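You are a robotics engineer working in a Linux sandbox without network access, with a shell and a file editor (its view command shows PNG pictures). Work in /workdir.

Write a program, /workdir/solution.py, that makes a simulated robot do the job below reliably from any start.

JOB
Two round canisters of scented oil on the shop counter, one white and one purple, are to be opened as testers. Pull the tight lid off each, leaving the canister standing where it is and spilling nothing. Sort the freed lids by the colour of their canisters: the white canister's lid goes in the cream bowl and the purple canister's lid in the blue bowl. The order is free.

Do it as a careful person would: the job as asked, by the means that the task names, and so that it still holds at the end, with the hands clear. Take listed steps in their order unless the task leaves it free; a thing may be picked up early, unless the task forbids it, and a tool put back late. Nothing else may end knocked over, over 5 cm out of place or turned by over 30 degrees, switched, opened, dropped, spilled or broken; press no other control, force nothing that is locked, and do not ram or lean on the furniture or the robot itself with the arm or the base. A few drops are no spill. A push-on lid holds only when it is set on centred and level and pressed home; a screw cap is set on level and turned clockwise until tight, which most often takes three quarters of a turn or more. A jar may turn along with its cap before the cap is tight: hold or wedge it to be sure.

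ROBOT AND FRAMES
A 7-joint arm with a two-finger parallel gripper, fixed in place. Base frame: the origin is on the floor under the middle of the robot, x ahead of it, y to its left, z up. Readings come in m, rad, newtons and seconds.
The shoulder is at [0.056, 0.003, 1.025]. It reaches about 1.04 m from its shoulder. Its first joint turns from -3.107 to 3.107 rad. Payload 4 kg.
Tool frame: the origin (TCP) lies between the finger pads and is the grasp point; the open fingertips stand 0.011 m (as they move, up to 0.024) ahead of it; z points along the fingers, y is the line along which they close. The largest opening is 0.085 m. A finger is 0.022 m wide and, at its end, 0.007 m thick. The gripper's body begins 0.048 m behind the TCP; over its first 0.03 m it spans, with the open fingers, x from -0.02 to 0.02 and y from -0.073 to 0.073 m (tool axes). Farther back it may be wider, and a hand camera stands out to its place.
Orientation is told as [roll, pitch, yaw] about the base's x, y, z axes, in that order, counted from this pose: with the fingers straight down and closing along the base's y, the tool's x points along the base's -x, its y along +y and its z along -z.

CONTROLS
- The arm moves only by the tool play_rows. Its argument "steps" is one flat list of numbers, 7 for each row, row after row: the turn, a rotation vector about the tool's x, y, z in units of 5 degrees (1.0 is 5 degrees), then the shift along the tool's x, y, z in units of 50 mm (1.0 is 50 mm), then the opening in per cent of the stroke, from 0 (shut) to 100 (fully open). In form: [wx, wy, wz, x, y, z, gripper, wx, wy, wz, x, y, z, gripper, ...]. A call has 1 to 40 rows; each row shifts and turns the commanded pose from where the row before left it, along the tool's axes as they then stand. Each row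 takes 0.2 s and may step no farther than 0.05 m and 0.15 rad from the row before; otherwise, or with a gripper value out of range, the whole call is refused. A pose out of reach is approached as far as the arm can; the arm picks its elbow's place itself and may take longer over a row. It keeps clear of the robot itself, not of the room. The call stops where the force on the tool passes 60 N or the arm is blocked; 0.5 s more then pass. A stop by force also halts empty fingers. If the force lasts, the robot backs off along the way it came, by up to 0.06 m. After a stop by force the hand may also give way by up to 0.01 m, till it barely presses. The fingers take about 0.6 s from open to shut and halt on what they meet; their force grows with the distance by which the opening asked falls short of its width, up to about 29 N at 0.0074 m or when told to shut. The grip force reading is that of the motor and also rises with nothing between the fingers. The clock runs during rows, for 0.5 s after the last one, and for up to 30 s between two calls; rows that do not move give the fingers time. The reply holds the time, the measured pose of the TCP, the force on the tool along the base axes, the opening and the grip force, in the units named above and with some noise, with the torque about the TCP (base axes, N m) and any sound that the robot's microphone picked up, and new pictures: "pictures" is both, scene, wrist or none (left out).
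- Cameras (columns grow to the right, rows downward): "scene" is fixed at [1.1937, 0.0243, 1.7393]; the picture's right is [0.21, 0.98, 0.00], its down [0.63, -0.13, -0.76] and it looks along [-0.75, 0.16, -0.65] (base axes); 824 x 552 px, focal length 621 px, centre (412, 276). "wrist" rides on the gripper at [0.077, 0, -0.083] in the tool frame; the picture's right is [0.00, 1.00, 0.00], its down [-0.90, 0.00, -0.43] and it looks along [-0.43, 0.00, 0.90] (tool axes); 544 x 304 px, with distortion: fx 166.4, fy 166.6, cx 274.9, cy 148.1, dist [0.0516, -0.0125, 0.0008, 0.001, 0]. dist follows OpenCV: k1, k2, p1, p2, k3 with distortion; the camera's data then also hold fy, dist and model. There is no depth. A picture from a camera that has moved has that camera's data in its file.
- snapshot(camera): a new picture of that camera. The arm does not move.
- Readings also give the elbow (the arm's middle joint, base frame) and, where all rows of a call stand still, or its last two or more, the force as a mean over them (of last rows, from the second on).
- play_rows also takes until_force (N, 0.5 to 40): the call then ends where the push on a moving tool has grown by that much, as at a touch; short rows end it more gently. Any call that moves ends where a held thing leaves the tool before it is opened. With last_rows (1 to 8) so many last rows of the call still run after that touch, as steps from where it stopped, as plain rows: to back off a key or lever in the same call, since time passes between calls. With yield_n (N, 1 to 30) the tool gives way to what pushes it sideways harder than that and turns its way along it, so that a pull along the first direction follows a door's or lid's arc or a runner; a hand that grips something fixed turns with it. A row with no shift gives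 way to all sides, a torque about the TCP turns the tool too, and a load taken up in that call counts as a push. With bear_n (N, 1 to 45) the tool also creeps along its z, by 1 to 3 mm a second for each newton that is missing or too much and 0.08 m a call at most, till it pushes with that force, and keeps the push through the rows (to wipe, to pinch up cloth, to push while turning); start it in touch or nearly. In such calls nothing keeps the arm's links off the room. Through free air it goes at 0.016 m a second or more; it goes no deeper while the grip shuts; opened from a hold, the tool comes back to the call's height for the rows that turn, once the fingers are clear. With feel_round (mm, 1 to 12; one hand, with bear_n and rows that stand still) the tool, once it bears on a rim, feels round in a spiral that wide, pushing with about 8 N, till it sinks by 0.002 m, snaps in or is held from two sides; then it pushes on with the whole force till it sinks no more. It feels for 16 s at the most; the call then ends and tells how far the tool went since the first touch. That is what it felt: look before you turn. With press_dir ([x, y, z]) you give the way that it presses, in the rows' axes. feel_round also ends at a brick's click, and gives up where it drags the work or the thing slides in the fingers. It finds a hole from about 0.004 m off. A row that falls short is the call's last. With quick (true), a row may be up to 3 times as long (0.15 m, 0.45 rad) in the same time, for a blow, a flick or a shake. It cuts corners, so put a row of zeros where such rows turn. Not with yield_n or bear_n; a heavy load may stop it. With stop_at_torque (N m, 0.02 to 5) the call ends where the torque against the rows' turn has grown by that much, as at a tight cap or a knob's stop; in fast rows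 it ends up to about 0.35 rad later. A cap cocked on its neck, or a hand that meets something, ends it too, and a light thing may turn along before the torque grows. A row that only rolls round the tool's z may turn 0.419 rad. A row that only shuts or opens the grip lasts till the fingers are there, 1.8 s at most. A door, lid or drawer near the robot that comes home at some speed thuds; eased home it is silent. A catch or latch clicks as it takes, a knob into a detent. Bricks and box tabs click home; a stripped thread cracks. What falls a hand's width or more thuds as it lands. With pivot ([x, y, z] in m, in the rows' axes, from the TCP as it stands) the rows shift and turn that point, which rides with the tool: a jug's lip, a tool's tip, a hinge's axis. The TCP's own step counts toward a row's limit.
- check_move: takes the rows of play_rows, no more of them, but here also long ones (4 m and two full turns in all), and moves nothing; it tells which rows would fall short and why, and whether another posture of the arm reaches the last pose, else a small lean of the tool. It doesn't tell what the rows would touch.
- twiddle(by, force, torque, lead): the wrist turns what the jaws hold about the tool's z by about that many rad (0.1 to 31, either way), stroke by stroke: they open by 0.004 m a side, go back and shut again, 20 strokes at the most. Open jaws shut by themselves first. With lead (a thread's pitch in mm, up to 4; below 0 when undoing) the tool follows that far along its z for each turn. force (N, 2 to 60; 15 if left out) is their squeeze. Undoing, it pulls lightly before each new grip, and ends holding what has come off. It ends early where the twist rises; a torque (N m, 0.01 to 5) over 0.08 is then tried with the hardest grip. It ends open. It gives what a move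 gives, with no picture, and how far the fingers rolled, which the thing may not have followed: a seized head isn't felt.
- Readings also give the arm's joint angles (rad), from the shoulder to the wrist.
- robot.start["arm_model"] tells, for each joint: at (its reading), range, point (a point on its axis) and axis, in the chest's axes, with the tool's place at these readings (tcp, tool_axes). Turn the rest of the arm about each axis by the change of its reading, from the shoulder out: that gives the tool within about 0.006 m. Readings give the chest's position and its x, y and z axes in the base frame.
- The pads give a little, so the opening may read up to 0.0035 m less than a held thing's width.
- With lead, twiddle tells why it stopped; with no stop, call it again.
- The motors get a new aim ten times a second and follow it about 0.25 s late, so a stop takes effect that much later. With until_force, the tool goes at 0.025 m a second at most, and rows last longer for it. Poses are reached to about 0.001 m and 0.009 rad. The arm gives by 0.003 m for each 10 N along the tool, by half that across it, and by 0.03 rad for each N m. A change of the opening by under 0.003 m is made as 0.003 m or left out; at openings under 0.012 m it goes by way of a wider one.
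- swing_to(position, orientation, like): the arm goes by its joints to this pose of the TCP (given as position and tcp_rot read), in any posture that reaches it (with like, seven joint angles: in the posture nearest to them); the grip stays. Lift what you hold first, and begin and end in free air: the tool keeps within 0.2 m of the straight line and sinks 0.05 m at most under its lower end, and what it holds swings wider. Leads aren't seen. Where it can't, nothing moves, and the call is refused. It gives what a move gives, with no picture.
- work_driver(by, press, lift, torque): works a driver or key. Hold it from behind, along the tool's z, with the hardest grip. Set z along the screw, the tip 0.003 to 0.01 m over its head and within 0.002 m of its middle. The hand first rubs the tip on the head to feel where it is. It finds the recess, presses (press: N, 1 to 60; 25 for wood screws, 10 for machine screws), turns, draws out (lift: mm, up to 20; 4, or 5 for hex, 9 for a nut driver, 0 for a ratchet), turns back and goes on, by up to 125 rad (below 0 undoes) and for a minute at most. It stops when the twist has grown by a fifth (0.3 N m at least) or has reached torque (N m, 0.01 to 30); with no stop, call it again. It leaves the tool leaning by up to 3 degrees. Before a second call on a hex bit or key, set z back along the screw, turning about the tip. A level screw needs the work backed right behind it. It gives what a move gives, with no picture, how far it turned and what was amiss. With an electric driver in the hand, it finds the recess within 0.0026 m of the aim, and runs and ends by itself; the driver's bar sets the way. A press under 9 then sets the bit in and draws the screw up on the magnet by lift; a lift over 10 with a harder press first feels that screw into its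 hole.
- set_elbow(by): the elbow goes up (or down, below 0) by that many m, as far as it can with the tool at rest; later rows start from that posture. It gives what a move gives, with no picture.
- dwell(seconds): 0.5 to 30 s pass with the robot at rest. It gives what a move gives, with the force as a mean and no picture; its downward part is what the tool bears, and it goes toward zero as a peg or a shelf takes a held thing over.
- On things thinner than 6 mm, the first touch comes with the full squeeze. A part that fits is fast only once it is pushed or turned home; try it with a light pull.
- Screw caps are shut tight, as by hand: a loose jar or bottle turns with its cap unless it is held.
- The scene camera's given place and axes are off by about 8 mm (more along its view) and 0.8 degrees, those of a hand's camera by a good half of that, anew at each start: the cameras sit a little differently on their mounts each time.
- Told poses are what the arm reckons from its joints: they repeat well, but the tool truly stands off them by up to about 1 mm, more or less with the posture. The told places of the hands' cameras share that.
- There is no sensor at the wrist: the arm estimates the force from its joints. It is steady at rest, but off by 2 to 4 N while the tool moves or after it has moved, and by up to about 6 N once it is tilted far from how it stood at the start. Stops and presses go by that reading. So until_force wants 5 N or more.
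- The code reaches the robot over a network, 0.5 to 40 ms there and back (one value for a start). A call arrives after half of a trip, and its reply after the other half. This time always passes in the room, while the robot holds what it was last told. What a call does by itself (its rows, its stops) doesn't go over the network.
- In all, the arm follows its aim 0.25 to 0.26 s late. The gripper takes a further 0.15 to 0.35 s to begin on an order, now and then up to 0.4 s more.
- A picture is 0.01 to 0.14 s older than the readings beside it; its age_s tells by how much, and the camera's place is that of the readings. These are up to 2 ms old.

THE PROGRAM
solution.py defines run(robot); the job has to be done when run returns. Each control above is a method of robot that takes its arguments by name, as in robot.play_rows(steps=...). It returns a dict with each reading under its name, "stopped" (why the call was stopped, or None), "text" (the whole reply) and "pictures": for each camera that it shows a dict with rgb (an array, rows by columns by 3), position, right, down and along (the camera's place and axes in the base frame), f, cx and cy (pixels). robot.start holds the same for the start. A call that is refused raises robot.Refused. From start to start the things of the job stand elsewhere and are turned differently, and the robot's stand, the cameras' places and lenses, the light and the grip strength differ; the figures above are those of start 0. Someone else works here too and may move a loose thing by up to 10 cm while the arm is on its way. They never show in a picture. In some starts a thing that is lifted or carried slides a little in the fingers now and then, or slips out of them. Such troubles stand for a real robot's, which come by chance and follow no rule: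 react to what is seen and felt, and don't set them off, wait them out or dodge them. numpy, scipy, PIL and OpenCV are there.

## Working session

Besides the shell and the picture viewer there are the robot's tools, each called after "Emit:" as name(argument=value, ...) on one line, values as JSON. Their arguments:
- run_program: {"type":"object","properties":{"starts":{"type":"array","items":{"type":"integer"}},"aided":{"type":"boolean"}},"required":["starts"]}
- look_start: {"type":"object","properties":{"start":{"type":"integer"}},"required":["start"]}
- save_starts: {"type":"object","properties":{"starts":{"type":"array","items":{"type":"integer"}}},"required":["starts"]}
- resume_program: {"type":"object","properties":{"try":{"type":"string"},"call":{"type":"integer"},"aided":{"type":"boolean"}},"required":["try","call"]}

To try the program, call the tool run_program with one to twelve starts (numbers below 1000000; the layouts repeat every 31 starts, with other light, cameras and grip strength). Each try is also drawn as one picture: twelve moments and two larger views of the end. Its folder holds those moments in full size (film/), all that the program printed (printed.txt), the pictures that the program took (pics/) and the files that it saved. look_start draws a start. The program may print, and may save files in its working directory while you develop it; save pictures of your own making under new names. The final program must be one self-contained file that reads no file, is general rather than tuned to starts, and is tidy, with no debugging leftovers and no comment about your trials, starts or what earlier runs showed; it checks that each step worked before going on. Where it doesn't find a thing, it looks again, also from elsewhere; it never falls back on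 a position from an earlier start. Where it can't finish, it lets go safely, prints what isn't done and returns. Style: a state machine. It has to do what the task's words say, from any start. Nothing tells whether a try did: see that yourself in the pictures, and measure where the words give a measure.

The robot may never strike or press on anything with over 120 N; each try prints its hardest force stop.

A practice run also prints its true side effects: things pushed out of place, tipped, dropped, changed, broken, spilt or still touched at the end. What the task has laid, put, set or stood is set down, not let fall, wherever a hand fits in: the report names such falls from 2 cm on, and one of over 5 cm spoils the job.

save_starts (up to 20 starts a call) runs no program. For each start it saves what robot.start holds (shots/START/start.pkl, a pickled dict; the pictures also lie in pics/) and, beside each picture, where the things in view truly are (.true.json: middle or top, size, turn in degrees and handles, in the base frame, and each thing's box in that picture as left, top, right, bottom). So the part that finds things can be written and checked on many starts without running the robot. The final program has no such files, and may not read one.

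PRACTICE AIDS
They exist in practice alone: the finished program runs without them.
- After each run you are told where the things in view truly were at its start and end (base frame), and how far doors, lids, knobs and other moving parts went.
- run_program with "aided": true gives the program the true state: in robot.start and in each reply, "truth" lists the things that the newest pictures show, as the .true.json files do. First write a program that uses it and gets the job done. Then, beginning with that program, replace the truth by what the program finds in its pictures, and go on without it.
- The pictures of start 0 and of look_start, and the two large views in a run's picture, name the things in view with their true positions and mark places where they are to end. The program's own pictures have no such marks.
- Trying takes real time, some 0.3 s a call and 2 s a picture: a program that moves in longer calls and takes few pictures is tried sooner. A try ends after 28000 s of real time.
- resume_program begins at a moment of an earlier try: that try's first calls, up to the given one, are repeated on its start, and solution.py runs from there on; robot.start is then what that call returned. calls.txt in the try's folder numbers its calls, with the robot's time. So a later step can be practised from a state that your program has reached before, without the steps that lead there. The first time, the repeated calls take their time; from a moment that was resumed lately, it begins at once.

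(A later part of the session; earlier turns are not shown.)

```bash
cd /workdir && wc -l src/*.py && cat src/a_head.py && cat src/d_job.py
```

```text
  105 src/a_head.py
  318 src/b_see.py
  169 src/c_move.py
  477 src/d_job.py
 1069 total
"""Open the two oil canisters and sort their lids into the two bowls.

A straight pull lifts a canister along with its tight lid, so the lid is pulled with a slight
lean against the standing canister until it pops, and only then lifted.  Things are found as
level circles of known size (lid tops and bowl rims) in the pictures of both cameras.
The job itself is the state machine `Job`.
"""
import copy
import itertools
import re
from dataclasses import dataclass

import cv2
import numpy as np
from scipy.spatial.transform import Rotation

# The shop's things (m).
COUNTER = 1.079
LID_RADIUS, LID_HEIGHT = 0.038, 0.028
LID_TOP = COUNTER + 0.108
BOWL_RADIUS, BOWL_RIM = 0.0572, COUNTER + 0.049
LID_TOP_IN_BOWL = COUNTER + 0.045
LID_TOP_ON_COUNTER = COUNTER + LID_HEIGHT
CLUTTER_TOP = COUNTER + 0.155
MOST_SHIFT = 0.16      # how far from its known place a thing is looked for
MOST_SPREAD = 0.6      # how far from the others a thing of the job may stand
BOWL_FOR = {"white": "cream", "purple": "blue"}

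# The robot (m).
SHOULDER = np.array([0.056, 0.003, 1.025])
UPPER_ARM, FOREARM, WRIST_TO_TCP = 0.421, 0.314, 0.31
WRIST_REACH = 0.718
STROKE = 0.085
MOST_ROWS = 40
CAMERA_DOUBT = 0.02    # how far a camera may stand from its told place
UP = np.array([0.0, 0.0, 1.0])
FINGERS_DOWN = np.diag([-1.0, 1.0, -1.0])


# ---------------------------------------------------------------- geometry

def turn(vector):
    return Rotation.from_rotvec(vector).as_matrix()


def heading(azimuth):
    return np.array([np.cos(azimuth), np.sin(azimuth), 0.0])


def bearing(point):
    """Azimuth of a point as seen from the shoulder."""
    return np.arctan2(point[1] - SHOULDER[1], point[0] - SHOULDER[0])


def at_height(point, z):
    return np.array([point[0], point[1], z])


def apart(a, b):
    """Level distance between two points."""
    return np.hypot(a[0] - b[0], a[1] - b[1])


def ring(centre, radius, angles):
    """Points of level circles, indexed by (radius..., angle, xyz)."""
    spokes = np.stack([np.cos(angles), np.sin(angles), np.zeros_like(angles)], -1)
    return centre + np.asarray(radius)[..., None, None] * spokes


def tool_axes(azimuth, tilt):
    """Fingers tilted from straight down towards an azimuth, closing level, camera on top."""
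    z = np.sin(tilt) * heading(azimuth) - np.cos(tilt) * UP
    x = np.cos(tilt) * heading(azimuth) + np.sin(tilt) * UP
    return np.column_stack([x, np.cross(z, x), z])


def box(x, y, z, spacing=np.inf):
    """Corners of a box, or a lattice through it when a spacing is given."""
    sides = [np.linspace(a, b, 2 + int(abs(b - a) / spacing)) for a, b in (x, y, z)]
    return np.array(list(itertools.product(*sides)))


def finger_boxes(gap, spacing=np.inf):
    """The parts of the hand that its own camera sees, in the tool frame."""
    half = gap / 2
    boxes = [box((-0.02, 0.02), (-0.04, 0.04), (-0.078, -0.05), spacing)]
    for side in (-1, 1):
        boxes += [box((-0.011, 0.011), (side * half, side * (half + 0.011)), (-0.027, 0.013), spacing),
                  box((-0.014, 0.014), (side * half, side * (half + 0.024)), (-0.045, -0.02), spacing),
                  box((-0.02, 0.02), (side * 0.03, side * 0.075), (-0.078, -0.036), spacing)]
    return boxes


def wrist_boxes(spacing=np.inf):
    """The rest of the hand, in the tool frame: body, plug, cameras and wrist."""
    return [box((-0.036, 0.036), (-0.06, 0.06), (-0.1, -0.078), spacing),
            box((-0.065, -0.035), (-0.02, 0.02), (-0.135, -0.09), spacing),
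            box((0.035, 0.1), (-0.047, 0.047), (-0.175, -0.078), spacing),
            box((-0.042, 0.042), (-0.042, 0.042), (-0.35, -0.1), spacing)]


def pose_of(reading):
    axes = Rotation.from_euler("xyz", reading["tcp_rot"]).as_matrix() @ FINGERS_DOWN
    return np.array(reading["position"]), axes



# ---------------------------------------------------------------- the job

GRIP_OVER_TOP = 0.002                   # only the fingertips hold the lid: more would wedge in a bowl
HOVER_HEIGHT = LID_TOP + 0.085
CARRY_HEIGHT = LID_TOP + 0.049
SURVEY_HEIGHT = COUNTER + 0.31
RELEASE_HEIGHT = BOWL_RIM + 0.0115
RELEASE_GAP = 2 * LID_RADIUS + 0.0036
GRIP_GAP = 2 * LID_RADIUS - 0.005       # shutting fully would strike the brittle lid at full speed
LEAST_TILT = np.radians(22)
SURVEY_SWIVELS = (0.0, 0.45, -0.45, -1.0, 1.0)
TRIAL_LIFT = 0.009
PRY_LEAN, PRY_DRAG, PRY_STEP = 0.04, 0.007, 0.0006
PRY_STROKES = [(1, -0.0015, 0.003), (-1, 0.0035, -0.0015), (1, -0.0015, 0.004),   # side, lift from, lift to
               (-1, -0.002, 0.004), (1, 0.0045, -0.002), (-1, -0.002, 0.005)]


class Job:
    """The state machine: each state is a method that returns the next state.

    unfold > survey > choose, then for each canister
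    hover (> calibrate) > reach > grip > pry > lift > carry > set_down > release > check > choose,
    and at last park > report.  The other states mend what has gone wrong on that way.
    """

    def __init__(self, robot):
        self.arm = Arm(robot)
        self.offset = {"wrist": np.zeros(3), "scene": np.zeros(3)}
        self.calibrated = False
        self.places = {}            # canisters and bowls, by colour
        self.clutter = []
        self.freed = set()          # colours of the canisters whose lids have come off
        self.done = set()
        self.failed = {}
        self.tries = {}
        self.misses = []            # places where a lid was looked for from close by in vain
        self.colour = None          # the canister being dealt with
        self.lid = None             # middle of its lid's top
        self.grasp = None           # pose at which the lid is taken
        self.drop = None            # pose at which it is let go
        self.held = None            # outline of the lid in the hand, in the tool frame

    def run(self):
        state = self.unfold
        while state is not None:
            state = state()

    # -- helpers

    @property
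    def bowl(self):
        return BOWL_FOR[self.colour]

    def sorted_lids(self):
        return [self.places[BOWL_FOR[colour]] for colour in self.done]

    def view(self, reading, camera):
        return View(reading, camera, self.offset[camera], self.held)

    def look(self, camera="wrist"):
        return self.view(self.arm.picture(camera), camera)

    def last_views(self):
        return [self.view(self.arm.reading, camera) for camera in ("wrist", "scene")]

    def worn_out(self, step, limit):
        """Count a try at a step; tell whether there have been too many."""
        key = (self.colour, step)
        self.tries[key] = self.tries.get(key, 0) + 1
        return self.tries[key] > limit

    def obstacles(self, but_at=None):
        """The counter and the things on it, except for a thing that stands at the given point."""
        rows = [[*place[:2], 0.01, CLUTTER_TOP] for place in self.clutter]
        rows.append([*self.arm.position[:2], 2.0, COUNTER - 0.015])
        for name, place in self.places.items():
            if but_at is None or apart(place, but_at) > 0.03:
                rows.append([*place[:2], LID_RADIUS, LID_TOP] if name in BOWL_FOR
                            else [*place[:2], BOWL_RADIUS, BOWL_RIM])
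        return np.array(rows)

    def travel(self, goal, height, step=0.03):
        """Go up, across and down to a pose, as low as is clear from the given height on.
        Where the joints do not allow that, swing there high over everything."""
        arm, obstacles = self.arm, self.obstacles()
        for extra in (0.0, 0.03, 0.06, 0.09):
            ends = [pose.moved(z=max(pose.position[2], height + extra)) for pose in (arm.pose, goal)]
            across = between(*[(pose.position, pose.axes) for pose in ends], 0.025, 0.15)
            if min(clearance(*point, obstacles, self.held) for point in across) > 0.012:
                break
        if arm.can_move(*ends, goal) and arm.move(*ends, goal, step=step) and not arm.wound_up:
            return True
        if self.held is not None and not arm.holding:
            return False
        arm.move(arm.pose.moved(z=SURVEY_HEIGHT))
        return (arm.position[2] > HOVER_HEIGHT and arm.swing(goal.moved(z=SURVEY_HEIGHT))
                and arm.move(ends[1], goal, step=step))

    def observe(self, known):
        """Look with both cameras, update the places and return the names of the things seen."""
        self.arm.picture("both")
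        near, far = (find_things(view, known, self.sorted_lids()) for view in self.last_views())
        shifts = [near[name] - far[name] for name in near if name in far and apart(near[name], far[name]) < 0.05]
        shift = np.median(shifts, axis=0) if shifts else np.zeros(3)
        self.offset["scene"] = self.offset["scene"] + shift
        seen = {name: place + shift for name, place in far.items()} | near
        self.settle(seen)
        return set(seen) & set(self.places)

    def settle(self, seen):
        """Take over the places seen, but none that is far from all the rest."""
        places = self.places | {name: place for name, place in seen.items() if name not in self.freed}
< truncated lines 266-317 >
... in self.places.values())

    def in_bowl(self, lid):
        return lid is not None and apart(lid, self.places[self.bowl]) < 0.025 and lid[2] < BOWL_RIM + 0.015

    def open_hand(self):
        self.arm.set_gap(STROKE)
        self.held = None

    def give_up(self, reason):
        self.failed[self.colour] = reason
        return self.choose

    # -- states: getting ready

    def unfold(self):
        """Lift the hand out of the clutter and turn it so that its camera is on top."""
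        arm = self.arm
        self.settle(find_things(self.view(arm.reading, "scene"), {}))
        start, axes, azimuth = arm.position, arm.axes, bearing(arm.position)
        across = np.cross(heading(azimuth), UP)
        outwards = max(0.42 - apart(start, SHOULDER), 0.0) * heading(azimuth)
        arm.move((at_height(start, max(start[2], SURVEY_HEIGHT - 0.14)), axes),
                 (at_height(start, SURVEY_HEIGHT - 0.06), turn(0.38 * across) @ axes),
                 (at_height(start + outwards, SURVEY_HEIGHT), turn(0.6 * across) @ axes))
        if arm.position[2] > SURVEY_HEIGHT - 0.04:
            for point in (self.middle(), arm.position):
                if arm.swing(self.survey_pose(point)) or (arm.unwind() and arm.swing(self.survey_pose(point))):
                    return self.survey
        self.failed = dict.fromkeys(BOWL_FOR, "the hand could not be raised and turned")
        return self.report

    def survey(self):
        """Find the canisters, the bowls and the clutter."""
        everything = {*BOWL_FOR, *BOWL_FOR.values()}
        self.search(everything - set(self.places), self.middle(), {})
        if apart(self.survey_pose(self.middle()).position, self.arm.position) > 0.08:
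            self.search([], self.middle(), self.places)
        self.clutter = find_clutter(self.last_views(), self.places.values())
        return self.choose

    def choose(self):
        """Take the nearer of the canisters that are left."""
        left = [colour for colour in BOWL_FOR if colour not in self.done and colour not in self.failed]
        if not left:
            return self.park
        self.colour = min(left, key=lambda c: apart(self.places[c], SHOULDER) if c in self.places else np.inf)
        if self.colour not in self.places or self.bowl not in self.places:
            return self.give_up("the canister or its bowl was not found")
        self.lid = at_height(self.places[self.colour], LID_TOP)
        self.arm.popped = False
        self.misses = []
        return self.hover

    # -- states: taking a lid off

    def hover(self):
        """Plan the grasp, go above the lid and find it again from there."""
        if self.worn_out("hover", 16):
            return self.give_up("the hand could not be set round the lid")
        bowl = self.places[self.bowl]
        tilt = Pose(bowl, bearing(bowl), LEAST_TILT).moved(z=RELEASE_HEIGHT + 0.015).tilt
        self.grasp = choose_pose(self.lid + GRIP_OVER_TOP * UP, self.obstacles(but_at=self.lid), tilt)
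        if self.grasp is None:
            return self.give_up("the hand cannot get at the lid")
        arrived = self.travel(self.grasp.moved(back=0.06, z=HOVER_HEIGHT), HOVER_HEIGHT)
        lid = self.sight_lid(0.03) if arrived else None
        if lid is None:
            self.misses.append(self.lid)
            return self.find_lost_lid if self.colour in self.freed else self.find_moved_canister
        shift, self.lid = np.linalg.norm(lid - self.lid), lid
        if self.colour not in self.freed:
            self.places[self.colour] = lid
        elif self.in_bowl(lid):
            self.done.add(self.colour)
            return self.choose
        if shift > 0.015:
            return self.hover
        return self.reach if self.calibrated else self.calibrate

    def calibrate(self):
        """Find how the camera sits on the hand: only its offset turns when the hand rolls over the lid."""
        arm = self.arm
        position, axes = arm.position, arm.axes
        design, measured = [], []
        for roll in (0.8, -0.8, 0.0):
            arm.move((position, axes @ turn([0, 0, roll])))
            view = self.look()
            lids = find_lids(view, LID_TOP, self.lid, 0.03, HAND_SHADE)
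            if not lids:
                return self.find_moved_canister
            measured.append(placed_by_size(view, lids[0]))
            design.append(np.hstack([np.eye(3)[:, :2], -pose_of(arm.reading)[1]]))
        design, measured = np.vstack(design), np.ravel(np.array(measured) - LID_TOP * UP)
        solution = np.linalg.lstsq(design, measured, rcond=None)[0]
        if np.abs(design @ solution - measured).max() < 0.004:
            self.offset["wrist"] = solution[2:]
            self.calibrated = True
        return self.hover

    def reach(self):
        """Come down round the lid, measuring it once more from close by."""
        arm = self.arm
        self.grasp.position = self.lid + GRIP_OVER_TOP * UP
        if self.colour in self.freed:
            arm.move(self.grasp.moved(back=0.012, z=CARRY_HEIGHT))
            arm.move(self.grasp.moved(back=0.012, z=self.lid[2] + 0.045), step=0.005, until_force=8)
        else:
            arm.move(self.grasp.moved(back=0.012, z=self.lid[2] + 0.032), step=0.02)
        lid = self.sight_lid(0.015)
        if lid is None or apart(lid, self.lid) > 0.008:
            return self.hover
        self.lid = lid
        self.grasp.position = self.lid + GRIP_OVER_TOP * UP
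        arm.move(self.grasp.moved(z=arm.position[2] - 0.01), self.grasp, step=0.005, until_force=8)
        if arm.position[2] > self.grasp.position[2] + 0.004:
            return self.hover
        lid = self.sight_lid(0.015)
        return self.hover if lid is None or apart(lid, self.lid) > 0.005 else self.grip

    def grip(self):
        arm = self.arm
        arm.set_gap(GRIP_GAP)
        if not arm.holding:
            self.open_hand()
            return self.hover
        outline = np.vstack([ring(self.lid - depth * UP, LID_RADIUS + 0.002, ANGLES[::3])
                             for depth in (0, LID_HEIGHT)])
        self.held = (outline - arm.position) @ arm.axes
        return self.lift if self.colour in self.freed else self.pry

    def pry(self):
        """Lever the lid off: lean the canister a little and draw its foot slowly over the counter
        while the hand goes from a light press to a light pull, and back, until the lid pops."""
        arm = self.arm
        position, axes = arm.position, arm.axes
        forward = heading(self.grasp.azimuth)

        def leaning(side, shift, lift):
            return position + shift * np.cross(UP, forward) + lift * UP, turn(side * PRY_LEAN * forward) @ axes

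        for side, start, end in PRY_STROKES:
            arm.move(leaning(side, -side * PRY_DRAG, start), step=0.004, twist=0.03)
            if arm.holding and not arm.popped:
                arm.move(leaning(side, side * PRY_DRAG, end), step=PRY_STEP)
            if arm.popped or not arm.holding:
                break
        if arm.holding:
            arm.move((position + (0.003 if arm.popped else 0.0) * UP, axes), step=0.004, twist=0.03)
        if arm.popped:
            self.freed.add(self.colour)
        if self.colour not in self.freed:
            return self.let_go
        return self.lift if arm.holding else self.find_lost_lid

    def lift(self):
        """Draw the lid up, making sure at first that the canister stays behind."""
        arm = self.arm
        if apart(self.lid, self.places[self.colour]) < 0.02:
            before = self.look("scene")
            self.notice_moves(before)
            arm.rise(TRIAL_LIFT, step=0.005)
            if arm.holding and canister_rose(before, self.look("scene"), self.lid, TRIAL_LIFT):
                arm.move(self.grasp, step=0.004)
                arm.popped = False
                return self.let_go if self.worn_out("pry", 3) else self.pry
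        if arm.holding:
            arm.move(self.grasp.moved(z=self.lid[2] + 0.023), self.grasp.moved(z=CARRY_HEIGHT), step=0.012)
        return self.carry if arm.holding else self.find_lost_lid

    # -- states: laying it in its bowl

    def carry(self):
        """Bring the lid over its bowl and find the rim there, beyond the lid."""
        arm, place = self.arm, self.places[self.bowl]
        self.drop = choose_pose(at_height(place, RELEASE_HEIGHT), self.obstacles(but_at=place), self.grasp.tilt)
        if self.drop is None or self.worn_out("carry", 10):
            return self.put_back
        arrived = self.travel(self.drop.moved(back=0.025, z=BOWL_RIM + 0.047), CARRY_HEIGHT, step=0.025)
        rim = find_bowl(self.look(), self.bowl, place, 0.13, least_seen=0.25) if arrived else None
        if not arm.holding:
            return self.find_lost_lid
        if rim is None:
            return self.find_moved_bowl
        self.places[self.bowl] = rim
        return self.set_down if apart(rim, place) < 0.012 else self.carry

    def set_down(self):
        """Lower the lid into the bowl, and see that the rim is all round it."""
        arm, place = self.arm, self.places[self.bowl]
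        self.drop.position = at_height(place, RELEASE_HEIGHT)
        arm.move(self.drop.moved(z=BOWL_RIM + 0.037), step=0.015)
        if arm.holding and not arm.move(self.drop, step=0.005, until_force=7) and arm.holding:
            arm.rise(0.002)
        rims = find_rims(self.look(), self.bowl, place, 0.02, least_seen=0.25)
        if not arm.holding:
            return self.find_lost_lid
        inside = any(apart(rim.centre, place) < 0.008 for rim in rims) and arm.position[2] < RELEASE_HEIGHT + 0.014
        return self.release if inside or self.worn_out("set down", 2) else self.carry

    def release(self):
        """Open the fingers just enough and draw them out of the bowl."""
        self.arm.set_gap(RELEASE_GAP)
        self.held = None
        self.arm.rise(0.03, step=0.007)
        return self.check

    def check(self):
        """See that the lid has stayed behind and lies in its bowl."""
        arm = self.arm
        arm.picture("both")
        view, scene = self.last_views()
        if self.in_bowl(find_leaning_lid(view, at_height(self.places[self.bowl], LID_TOP_IN_BOWL), 0.025)):
            self.open_hand()
            self.done.add(self.colour)
            self.notice_moves(scene)
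            return self.choose
        lid = find_leaning_lid(view, arm.position - GRIP_OVER_TOP * UP, 0.02)
        if lid is not None and lid[2] > arm.position[2] - 0.02 and not self.worn_out("release", 2):
            return self.unwedge
        return self.find_lost_lid

    # -- states: mending

    def find_moved_canister(self):
        """The canister is not where it was: look the counter over again."""
        if not self.search([self.colour], self.lid, self.places):
            return self.give_up("the canister was not found again")
        self.lid = at_height(self.places[self.colour], LID_TOP)
        return self.hover

    def let_go(self):
        """The lid has stayed on: release it and begin again."""
        self.open_hand()
        return self.give_up("the lid would not come off") if self.worn_out("pry", 3) else self.hover

    def find_moved_bowl(self):
        """The bowl is not where it was: look for it from over the counter, the lid still in hand."""
        others = [place for name, place in self.places.items() if name != self.bowl]
        for spot in [self.arm.position, (self.places[self.bowl] + self.middle()) / 2] + others:
            self.travel(Pose(spot, bearing(spot), 0.1).moved(z=CARRY_HEIGHT + 0.02), CARRY_HEIGHT)
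            if not self.arm.holding:
                return self.find_lost_lid
            if self.bowl in self.observe(self.places):
                return self.carry
        return self.put_back

    def unwedge(self):
        """The lid has come up with the open fingers: go back down, grip it afresh and let go a little higher."""
        self.arm.move(self.drop, step=0.005, until_force=7)
        self.arm.set_gap(GRIP_GAP)
        self.arm.rise(0.005)
        return self.release

    def find_lost_lid(self):
        """The lid has left the hand: look for it from over its canister and its bowl, then from high up."""
        arm, canister, bowl = self.arm, self.places[self.colour], self.places[self.bowl]
        arm.move(arm.pose.moved(z=max(arm.position[2], CARRY_HEIGHT)), step=0.012)
        self.open_hand()
        if self.worn_out("find", 8):
            return self.give_up("the lid could not be picked up again")
        lookouts = [choose_pose(at_height(place, HOVER_HEIGHT), self.obstacles(), LEAST_TILT)
                    for place in sorted([canister, bowl], key=lambda place: apart(place, arm.position))]
        lookouts = [pose.moved(back=0.06) for pose in lookouts if pose is not None]
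        for pose in lookouts + [self.survey_pose((canister + bowl) / 2, swivel) for swivel in SURVEY_SWIVELS]:
            self.travel(pose, HOVER_HEIGHT)
            self.observe(self.places)
            for view in self.last_views():
                lid = self.stray_lid(view)
                if lid is not None:
                    self.lid = lid
                    return self.hover
        return self.give_up("the lid was lost")

    def put_back(self):
        """The lid cannot be brought to its bowl: lay it back where it was taken from."""
        arm, reason = self.arm, "it could not be brought there"
        if self.travel(self.grasp.moved(z=self.grasp.position[2] + 0.025), CARRY_HEIGHT):
            arm.move(self.grasp, step=0.005, until_force=7)
        if not arm.holding or np.linalg.norm(arm.position - self.grasp.position) < 0.02:
            self.open_hand()
            return self.give_up(reason)
        if not self.worn_out("put back", 2):
            return self.put_back
        self.failed |= {colour: "the hand is not free" for colour in BOWL_FOR if colour not in self.done}
        self.failed[self.colour] = reason + ", and it is still held for want of a safe place to lay it"
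        return self.report

    # -- states: ending

    def park(self):
        """Take the hand clear and see that each lid still lies in its bowl."""
        self.travel(self.survey_pose(self.middle()), HOVER_HEIGHT)
        self.observe(self.places)
        views = self.last_views()
        for self.colour in sorted(self.done):
            there = any(find_loose_lids(view, LID_TOP_IN_BOWL, self.places[self.bowl], 0.03) for view in views)
            if not there and not self.worn_out("park", 1):
                self.done.remove(self.colour)
                return self.find_lost_lid
        return self.report

    def report(self):
        for colour, reason in self.failed.items():
            print(f"Not done: the {colour} canister's lid is not in the {BOWL_FOR[colour]} bowl ({reason}).")
        if not self.failed:
            print("Both canisters are open and each lid lies in its bowl.")
        return None


def run(robot):
    Job(robot).run()
```

```bash
cd /workdir && sed -n 95,165p src/d_job.py
```

```text
        if self.held is not None and not arm.holding:
            return False
        arm.move(arm.pose.moved(z=SURVEY_HEIGHT))
        return (arm.position[2] > HOVER_HEIGHT and arm.swing(goal.moved(z=SURVEY_HEIGHT))
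                and arm.move(ends[1], goal, step=step))

    def observe(self, known):
        """Look with both cameras, update the places and return the names of the things seen."""
        self.arm.picture("both")
        near, far = (find_things(view, known, self.sorted_lids()) for view in self.last_views())
        shifts = [near[name] - far[name] for name in near if name in far and apart(near[name], far[name]) < 0.05]
        shift = np.median(shifts, axis=0) if shifts else np.zeros(3)
        self.offset["scene"] = self.offset["scene"] + shift
        seen = {name: place + shift for name, place in far.items()} | near
        self.settle(seen)
        return set(seen) & set(self.places)

    def settle(self, seen):
        """Take over the places seen, but none that is far from all the rest."""
        places = self.places | {name: place for name, place in seen.items() if name not in self.freed}
        middle = np.median(list(places.values()) or [SHOULDER], axis=0)
        self.places = {name: place for name, place in places.items() if apart(place, middle) < MOST_SPREAD}

    def notice_moves(self, view):
        """Take over the places of the things that a view shows shifted to a spot that was free."""
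        for name, place in find_things(view, self.places, self.sorted_lids()).items():
            room = {other: apart(place, old) for other, old in self.places.items()}
            if room.pop(name, 0) > 0.025 and min(room.values()) > 0.06:
                self.settle({name: place})

    def survey_pose(self, point, swivel=0.0):
        """A high pose from which the hand's camera overlooks a point and its surroundings."""
        distance = np.clip(apart(point, SHOULDER) - 0.24, 0.36, 0.55)
        azimuth = bearing(point) + swivel
        position = at_height(SHOULDER + distance * heading(azimuth), SURVEY_HEIGHT)
        return Pose(position, azimuth, np.radians(40)).moved()

    def middle(self):
        return np.mean(list(self.places.values()) or [self.arm.position], axis=0)

    def search(self, wanted, point, known):
        """Look from one place after another until all the wanted things have been seen."""
        wanted = set(wanted)
        for swivel in SURVEY_SWIVELS:
            self.travel(self.survey_pose(point, swivel), SURVEY_HEIGHT)
            wanted -= self.observe(known)
            if not wanted:
                return True
        return False

    def sight_lid(self, within):
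        """The lid that is being dealt with, as the hand's camera finds it now, or None."""
        if self.colour in self.freed:
            lid = find_leaning_lid(self.look(), self.lid, within)
            return lid if lid is not None and self.may_rest_at(lid) else None
        lids = [lid.centre for lid in find_lids(self.look(), LID_TOP, self.lid, within, HAND_SHADE)]
        return min(lids, key=lambda lid: apart(lid, self.lid), default=None)

    def stray_lid(self, view):
        """Where a view shows the freed lid: on its canister, in its bowl or elsewhere on the counter."""
        lids = [find_leaning_lid(view, at_height(self.places[self.colour], LID_TOP + 0.005), 0.04),
                find_leaning_lid(view, at_height(self.places[self.bowl], BOWL_RIM), 0.05)]
        lids += [lid.centre for lid in find_loose_lids(view, LID_TOP_ON_COUNTER, SHOULDER, 1.0)]
        for lid in lids:
            if (lid is not None and sum(apart(lid, miss) < 0.03 for miss in self.misses) < 2
                    and all(apart(lid, other) > BOWL_RADIUS for other in self.sorted_lids())):
                return lid
        return None

    def may_rest_at(self, lid):
        """Whether the counter, a canister or a bowl is there to bear a lid."""
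```

```bash
cd /workdir && cat src/b_see.py
```

```text
# ---------------------------------------------------------------- seeing

HAND_SHADE = 0.8    # how much darker, in log brightness, the hand's shadow may make a lid


class View:
    """One picture with its camera, and a mask of what the robot leaves in sight."""

    def __init__(self, reading, camera, offset=np.zeros(3), held=None):
        """`offset` corrects the camera's place (tool frame for the wrist camera, else base
        frame); `held` are points of a thing in the hand, in the tool frame."""
        picture = reading["pictures"][camera]
        tcp, axes = pose_of(reading)
        self.camera = camera
        self.origin = picture["position"] + (axes @ offset if camera == "wrist" else offset)
        self.axes = np.column_stack([picture["right"], picture["down"], picture["along"]])
        self.focal = np.array([picture["f"], picture.get("fy", picture["f"])])
        self.middle = np.array([picture["cx"], picture["cy"]]) - 0.5
        self.dist = picture.get("dist", np.zeros(5))

        logs = np.log(cv2.GaussianBlur(picture["rgb"].astype(np.float32), (0, 0), 0.7) + 8)
        red, green, blue = cv2.split(logs)
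        self.light = (red + green + blue) / 3
        self.blue = blue - red
        self.violet = (red + blue) / 2 - green

        solids = finger_boxes(reading["finger_gap"]) + ([] if held is None else [held])
        if camera == "scene":
            solids += wrist_boxes()
        solids = [tcp + solid @ axes.T for solid in solids]
        if camera == "scene":
            joints = [SHOULDER + 0.15 * UP, np.array(reading["elbow"]), tcp - WRIST_TO_TCP * axes[:, 2]]
            cube = box(*[(-0.04, 0.04)] * 3)
            solids += [np.vstack([a + cube, b + cube]) for a, b in zip(joints, joints[1:])]
        covered = np.zeros(self.light.shape, np.uint8)
        for solid in solids:
            pixels = np.clip(self.project(solid), -4000, 4000).round().astype(np.int32)
            cv2.fillConvexPoly(covered, cv2.convexHull(pixels), 1)
        covered[[0, -1], :] = covered[:, [0, -1]] = 1
        self.typical, self.brightest = np.percentile(self.light[covered == 0], [50, 99.8])
        self.open = 1 - cv2.dilate(covered, np.ones((5, 5), np.uint8)).astype(np.float32)

    def levelled(self, about, lean):
        """The same picture in a frame turned about a point, so that a thing with this lean lies level."""
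        view = copy.copy(self)
        view.origin, view.axes = about + turn(-lean) @ (self.origin - about), turn(-lean) @ self.axes
        return view

    def project(self, points):
        local = (points - self.origin) @ self.axes
        depth = np.maximum(local[..., 2], 1e-3)
        x, y = local[..., 0] / depth, local[..., 1] / depth
        k1, k2, p1, p2, k3 = self.dist
        r2 = np.minimum(x * x + y * y, 4.0)
        xc, yc = np.clip(x, -2, 2), np.clip(y, -2, 2)
        radial = 1 + r2 * (k1 + r2 * (k2 + r2 * k3))
        u = x * radial + 2 * p1 * xc * yc + p2 * (r2 + 2 * xc * xc)
        v = y * radial + 2 * p2 * xc * yc + p1 * (r2 + 2 * yc * yc)
        return np.stack([u, v], -1) * self.focal + self.middle

    def sample(self, points, *images):
        """Values of the images at a 2-D array of points, and whether each point is in sight."""
        pixels = np.clip(self.project(points), -10, 10000).astype(np.float32)
        values = [cv2.remap(image, pixels, None, cv2.INTER_LINEAR, borderMode=cv2.BORDER_REPLICATE)
                  for image in images + (self.open,)]
        return values[:-1] + [values[-1] > 0.99]

    def colour(self, points):
        """Rows of (light, blue, violet) at those of the points that are in sight."""
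        *values, seen = self.sample(points, self.light, self.blue, self.violet)
        return np.stack(values, -1)[seen]

    def pixel_size(self, point):
        return (point - self.origin) @ self.axes[:, 2] / self.focal[0]

    def facing(self, point):
        """Azimuth from a point to the camera."""
        return np.arctan2(self.origin[1] - point[1], self.origin[0] - point[0])


@dataclass
class Circle:
    centre: np.ndarray
    radius: float
    seen: float      # share of the circle that is in sight
    support: float   # share of that part along which the picture has an edge


ANGLES = np.linspace(0, 2 * np.pi, 90, endpoint=False)
LEANS = [0.16 * step * heading(azimuth) for step in range(5)
         for azimuth in np.linspace(0, 2 * np.pi, max(6 * step, 1), endpoint=False)]


def is_outline(view, point, outwards):
    """Whether a bowl's rim stands against the background here; elsewhere its outer wall shows below it."""
    sight = view.origin - point
    return np.sum(outwards[..., :2] * sight[..., :2], axis=-1) < 0.35 * sight[..., 2]


def circle_votes(view, image, z, radius, near, within, bowl):
    """Likely centres of level circles at height z inside which the image is higher."""
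    cell = 0.003
    steps = np.arange(-within - 1.3 * radius, within + 1.3 * radius, cell)
    dx, dy = np.meshgrid(steps, steps)
    grid = np.stack([near[0] + dx, near[1] + dy, np.full_like(dx, z)], -1)
    flat, seen = view.sample(grid, image)
    flat = cv2.GaussianBlur(flat, (0, 0), 0.7)
    gy, gx = np.gradient(flat)
    slope = np.hypot(gx, gy) + 1e-6
    weight = seen / (slope + 0.015)
    if bowl:
        weight *= is_outline(view, grid, -np.stack([gx, gy], -1) / slope[..., None])

    span = np.arange(-int(radius / cell) - 3, int(radius / cell) + 4) * cell
    kx, ky = np.meshgrid(span, span)
    kr = np.hypot(kx, ky) + 1e-9
    band = np.exp(-0.5 * ((kr - radius) / (0.6 * cell)) ** 2)
    band /= band.sum()

    def spread(values, kernel):
        return cv2.filter2D(values.astype(np.float32), -1, kernel.astype(np.float32))

    votes = -spread(gx * weight, band * kx / kr) - spread(gy * weight, band * ky / kr)
    votes /= np.sqrt(np.maximum(spread(seen, band), 0.3))
    votes[np.hypot(dx, dy) > within] = 0
    peaks = (votes > 0.22) & (votes >= cv2.dilate(votes, np.ones((7, 7), np.uint8)))
    return grid[peaks][np.argsort(-votes[peaks])[:12]]


def fit_circle(view, image, centre, radius, bowl):
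    """Fit a level circle to the edges near a guess, or return None."""
    pixel = view.pixel_size(centre)
    spokes = ring(np.zeros(3), 1.0, ANGLES)
    outline = is_outline(view, centre + radius * spokes, spokes) if bowl else True
    give = 1.0 if bowl else 2.0
    centre, size = centre.copy(), radius
    tolerance = max(0.7 * pixel, 0.0016 if bowl else 0.0011)
    for window in tolerance * np.array([4.5, 3.0, 2.0, 2.0]):
        offsets = np.linspace(-window, window, 41)
        values, seen = view.sample(ring(centre, size + offsets, ANGLES), image)
        values = cv2.GaussianBlur(values, (1, 9), 0, sigmaY=2.0)
        fall = -np.gradient(values, offsets, axis=0) * pixel
        best = np.argmax(fall, axis=0)
        seen = seen[12:-8].all(axis=0) & outline
        edged = seen & (fall.max(axis=0) > 0.012) & (best > 1) & (best < len(offsets) - 2)
        if edged.sum() < 12:
            return None
        design = np.column_stack([spokes[edged, :2], np.ones(edged.sum())])
        found, step = offsets[best[edged]], np.zeros(3)
        for _ in range(6):
            weight = 1 / (1 + ((found - design @ step) / (0.6 * tolerance)) ** 2)
            step = np.linalg.lstsq(
                np.vstack([design * weight[:, None], [0, 0, 1 / give]]),
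                np.append(found * weight, (radius - size) / give), rcond=None)[0]
        centre[:2] += step[:2]
        size += step[2]
    close = np.abs(found - design @ step) < tolerance
    return Circle(centre, size, seen.mean(), close.sum() / seen.sum())


def find_circles(view, image, z, radius, near, within, least_seen, least_support, bowl=False):
    """Level circles of a known size and height, the best supported first."""
    circles = []
    for guess in circle_votes(view, image, z, radius, near, within, bowl):
        circle = fit_circle(view, image, guess, radius, bowl)
        slack = radius * (0.035 + CAMERA_DOUBT / np.linalg.norm(guess - view.origin)) + 0.3 * view.pixel_size(guess)
        if (circle and circle.seen >= least_seen and circle.support >= least_support
                and abs(circle.radius - radius) < slack):
            circles.append(circle)
    circles.sort(key=lambda c: -c.support * np.sqrt(c.seen))
    return [c for i, c in enumerate(circles)
            if all(apart(c.centre, better.centre) > radius for better in circles[:i])]


def against_surround(view, circle, inner):
    """Colours at some shares of a circle's radius, less the median colour beyond the circle."""
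    far_side = view.facing(circle.centre) + np.pi + np.linspace(-2.0, 2.0, 40)
    inside = view.colour(ring(circle.centre, circle.radius * np.array(inner), ANGLES))
    outside = view.colour(ring(circle.centre, circle.radius * np.array([1.15, 1.3, 1.5]), far_side))
    if min(len(inside), len(outside)) < 10:
        return None
    return inside - np.median(outside, axis=0)


def find_lids(view, z, near, within, shade=0.25):
    """Plain white discs of a lid's size at height z; `shade` is how much darker a part of one may be."""
    lids = []
    for circle in find_circles(view, view.light, z, LID_RADIUS, near, within, 0.5, 0.72):
        face = view.colour(ring(circle.centre, circle.radius * np.linspace(0.1, 0.8, 6), ANGLES))
        if len(face) < 100:
            continue
        low, high = np.percentile(face[:, 0], [10, 90])
        if high > view.brightest - 0.15 - shade and high - low < shade:
            lids.append(circle)
    return lids


def find_loose_lids(view, z, near, within):
    """Level lids either side up: whole circles whose face or edge is among the brightest things in sight."""
    lids = []
    for lid in find_lids(view, z, near, within, shade=0.65):
        face = view.colour(ring(lid.centre, lid.radius * np.array([0.3, 0.6, 0.94]), ANGLES))
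        bright = np.percentile(face[:, 0], 93) > max(view.brightest - 0.22, view.typical + 0.28)
        if bright and lid.support > 0.84:
            lids.append(lid)
    return lids


def placed_by_size(view, lid):
    """Middle of a lid's top, at the distance that its size in the picture tells."""
    return view.origin + (lid.centre - view.origin) * LID_RADIUS / lid.radius


def find_leaning_lid(view, near, within):
    """Middle of a loose lid that may lean, at the height of the lowest point of its top, or None."""
    fits = []
    for lean in LEANS:
        level, slope = view.levelled(near, lean), np.linalg.norm(lean)
        for lid in find_loose_lids(level, near[2], near, within):
            top = near + turn(lean) @ (placed_by_size(level, lid) - near)
            fits.append((lid.support * np.sqrt(lid.seen) - 0.2 * slope, top - LID_RADIUS * np.sin(slope) * UP))
    if not fits:
        return None
    place = max(fits, key=lambda fit: fit[0])[1]
    return at_height(place, max(place[2], LID_TOP_ON_COUNTER))


def body_colour(view, centre):
    """'purple' or 'white' for the canister under a point, or None if too little of it shows."""
    if apart(view.origin, centre) < 2 * LID_RADIUS:
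        return None
    angles = view.facing(centre) + np.linspace(-0.9, 0.9, 15)
    wall = np.stack([ring(at_height(centre, COUNTER + height), LID_RADIUS, angles)
                     for height in np.linspace(0.015, 0.07, 10)])
    colours = view.colour(wall)
    if len(colours) < 40:
        return None
    purple = np.mean(colours[:, 2] > 0.1)
    return "purple" if purple > 0.25 else "white" if purple < 0.1 else None


def find_canisters(view, known, sorted_lids):
    """Lid tops of the closed canisters, by the canisters' colours; lids that lie in bowls are passed over."""
    found = {}
    for lid in find_lids(view, LID_TOP, SHOULDER, 1.0):
        colour, sight = body_colour(view, lid.centre), lid.centre - view.origin
        beyond = view.origin + sight * (LID_TOP_IN_BOWL - view.origin[2]) / sight[2]
        if (colour is not None and apart(lid.centre, known.get(colour, lid.centre)) < MOST_SHIFT
                and all(apart(beyond, place) > LID_RADIUS for place in sorted_lids)):
            found.setdefault(colour, lid.centre)
    return found


def find_rims(view, colour, near, within, least_seen):
    """Circles that may be the rim of the cream or the blue bowl."""
    image, least_support = (view.light - view.blue, 0.8) if colour == "cream" else (2 * view.blue, 0.55)
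    return find_circles(view, image, BOWL_RIM, BOWL_RADIUS, near, within, least_seen, least_support, bowl=True)


def find_bowl(view, colour, near, within, least_seen=0.4):
    """Middle of the rim of the cream or the blue bowl, or None."""
    for circle in find_rims(view, colour, near, within, least_seen):
        wall = against_surround(view, circle, [0.75, 0.82, 0.9])
        if wall is None:
            continue
        light, blue, violet = np.median(wall, axis=0)
        if colour == "cream":
            fits = blue < -0.03 and light > -0.15 and abs(violet) < 0.12
        else:
            fits = np.mean(wall[:, 1] > 0.1) > 0.7 and light < 0.2 and abs(violet) < 0.1
        if fits:
            return circle.centre
    return None


def find_things(view, known, sorted_lids=()):
    """The closed canisters and the bowls in a view, by colour.  Those with a known place are looked for near it."""
    found = find_canisters(view, known, sorted_lids)
    for colour in BOWL_FOR.values():
        near, within = (known[colour], MOST_SHIFT) if colour in known else (SHOULDER, 1.0)
        if (place := find_bowl(view, colour, near, within)) is not None:
            found[colour] = place
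    return found


def find_clutter(views, things):
    """Places at which every camera sees something tall and vividly coloured, the job's things aside."""
    dx, dy = np.meshgrid(np.arange(-1.0, 1.0, 0.0125), np.arange(-1.0, 1.0, 0.0125))
    grid = SHOULDER + np.stack([dx, dy, np.zeros_like(dx)], -1)
    possible = np.ones(dx.shape, bool)
    witnesses = np.zeros(dx.shape)
    for view in views:
        vivid = cv2.dilate((view.blue < -0.5).astype(np.float32), np.ones((3, 3), np.uint8))
        for height in (0.02, 0.05, 0.08):
            grid[..., 2] = COUNTER + height
            value, seen = view.sample(grid, vivid)
            possible &= ~seen | (value > 0.5)
            witnesses += seen
    places = grid[possible & (witnesses >= 3 * len(views) - 2)]
    return [place for place in places if all(apart(place, thing) > 0.05 for thing in things)]


def canister_rose(before, after, centre, lift):
    """Whether the edges on a canister's wall and foot went up by `lift` between two pictures, or stayed."""
    step = 0.0015
    rows = round(lift / step)
    angles = before.facing(centre) + np.linspace(-1.2, 1.2, 41)
    wall = np.stack([ring(at_height(centre, COUNTER + height), LID_RADIUS, angles)
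                     for height in np.arange(-0.015, 0.075, step)])
    (old, seen_before), (new, seen_after) = (view.sample(wall, view.light) for view in (before, after))
    old, new = (np.gradient(cv2.GaussianBlur(light, (0, 0), 1.0), axis=0) for light in (old, new))
    seen, old = seen_before & seen_after, old[:-rows]
    edges = seen[:-rows] & seen[rows:] & (np.abs(old) > 0.008)
    if_stayed, if_rose = (np.abs(part - old)[edges] / np.abs(old[edges]) for part in (new[:-rows], new[rows:]))
    stayed = np.sum((if_stayed < 0.5) & (if_rose > if_stayed + 0.3))
    rose = np.sum((if_rose < 0.5) & (if_stayed > if_rose + 0.3))
    return rose > max(0.3 * stayed, 100)
```

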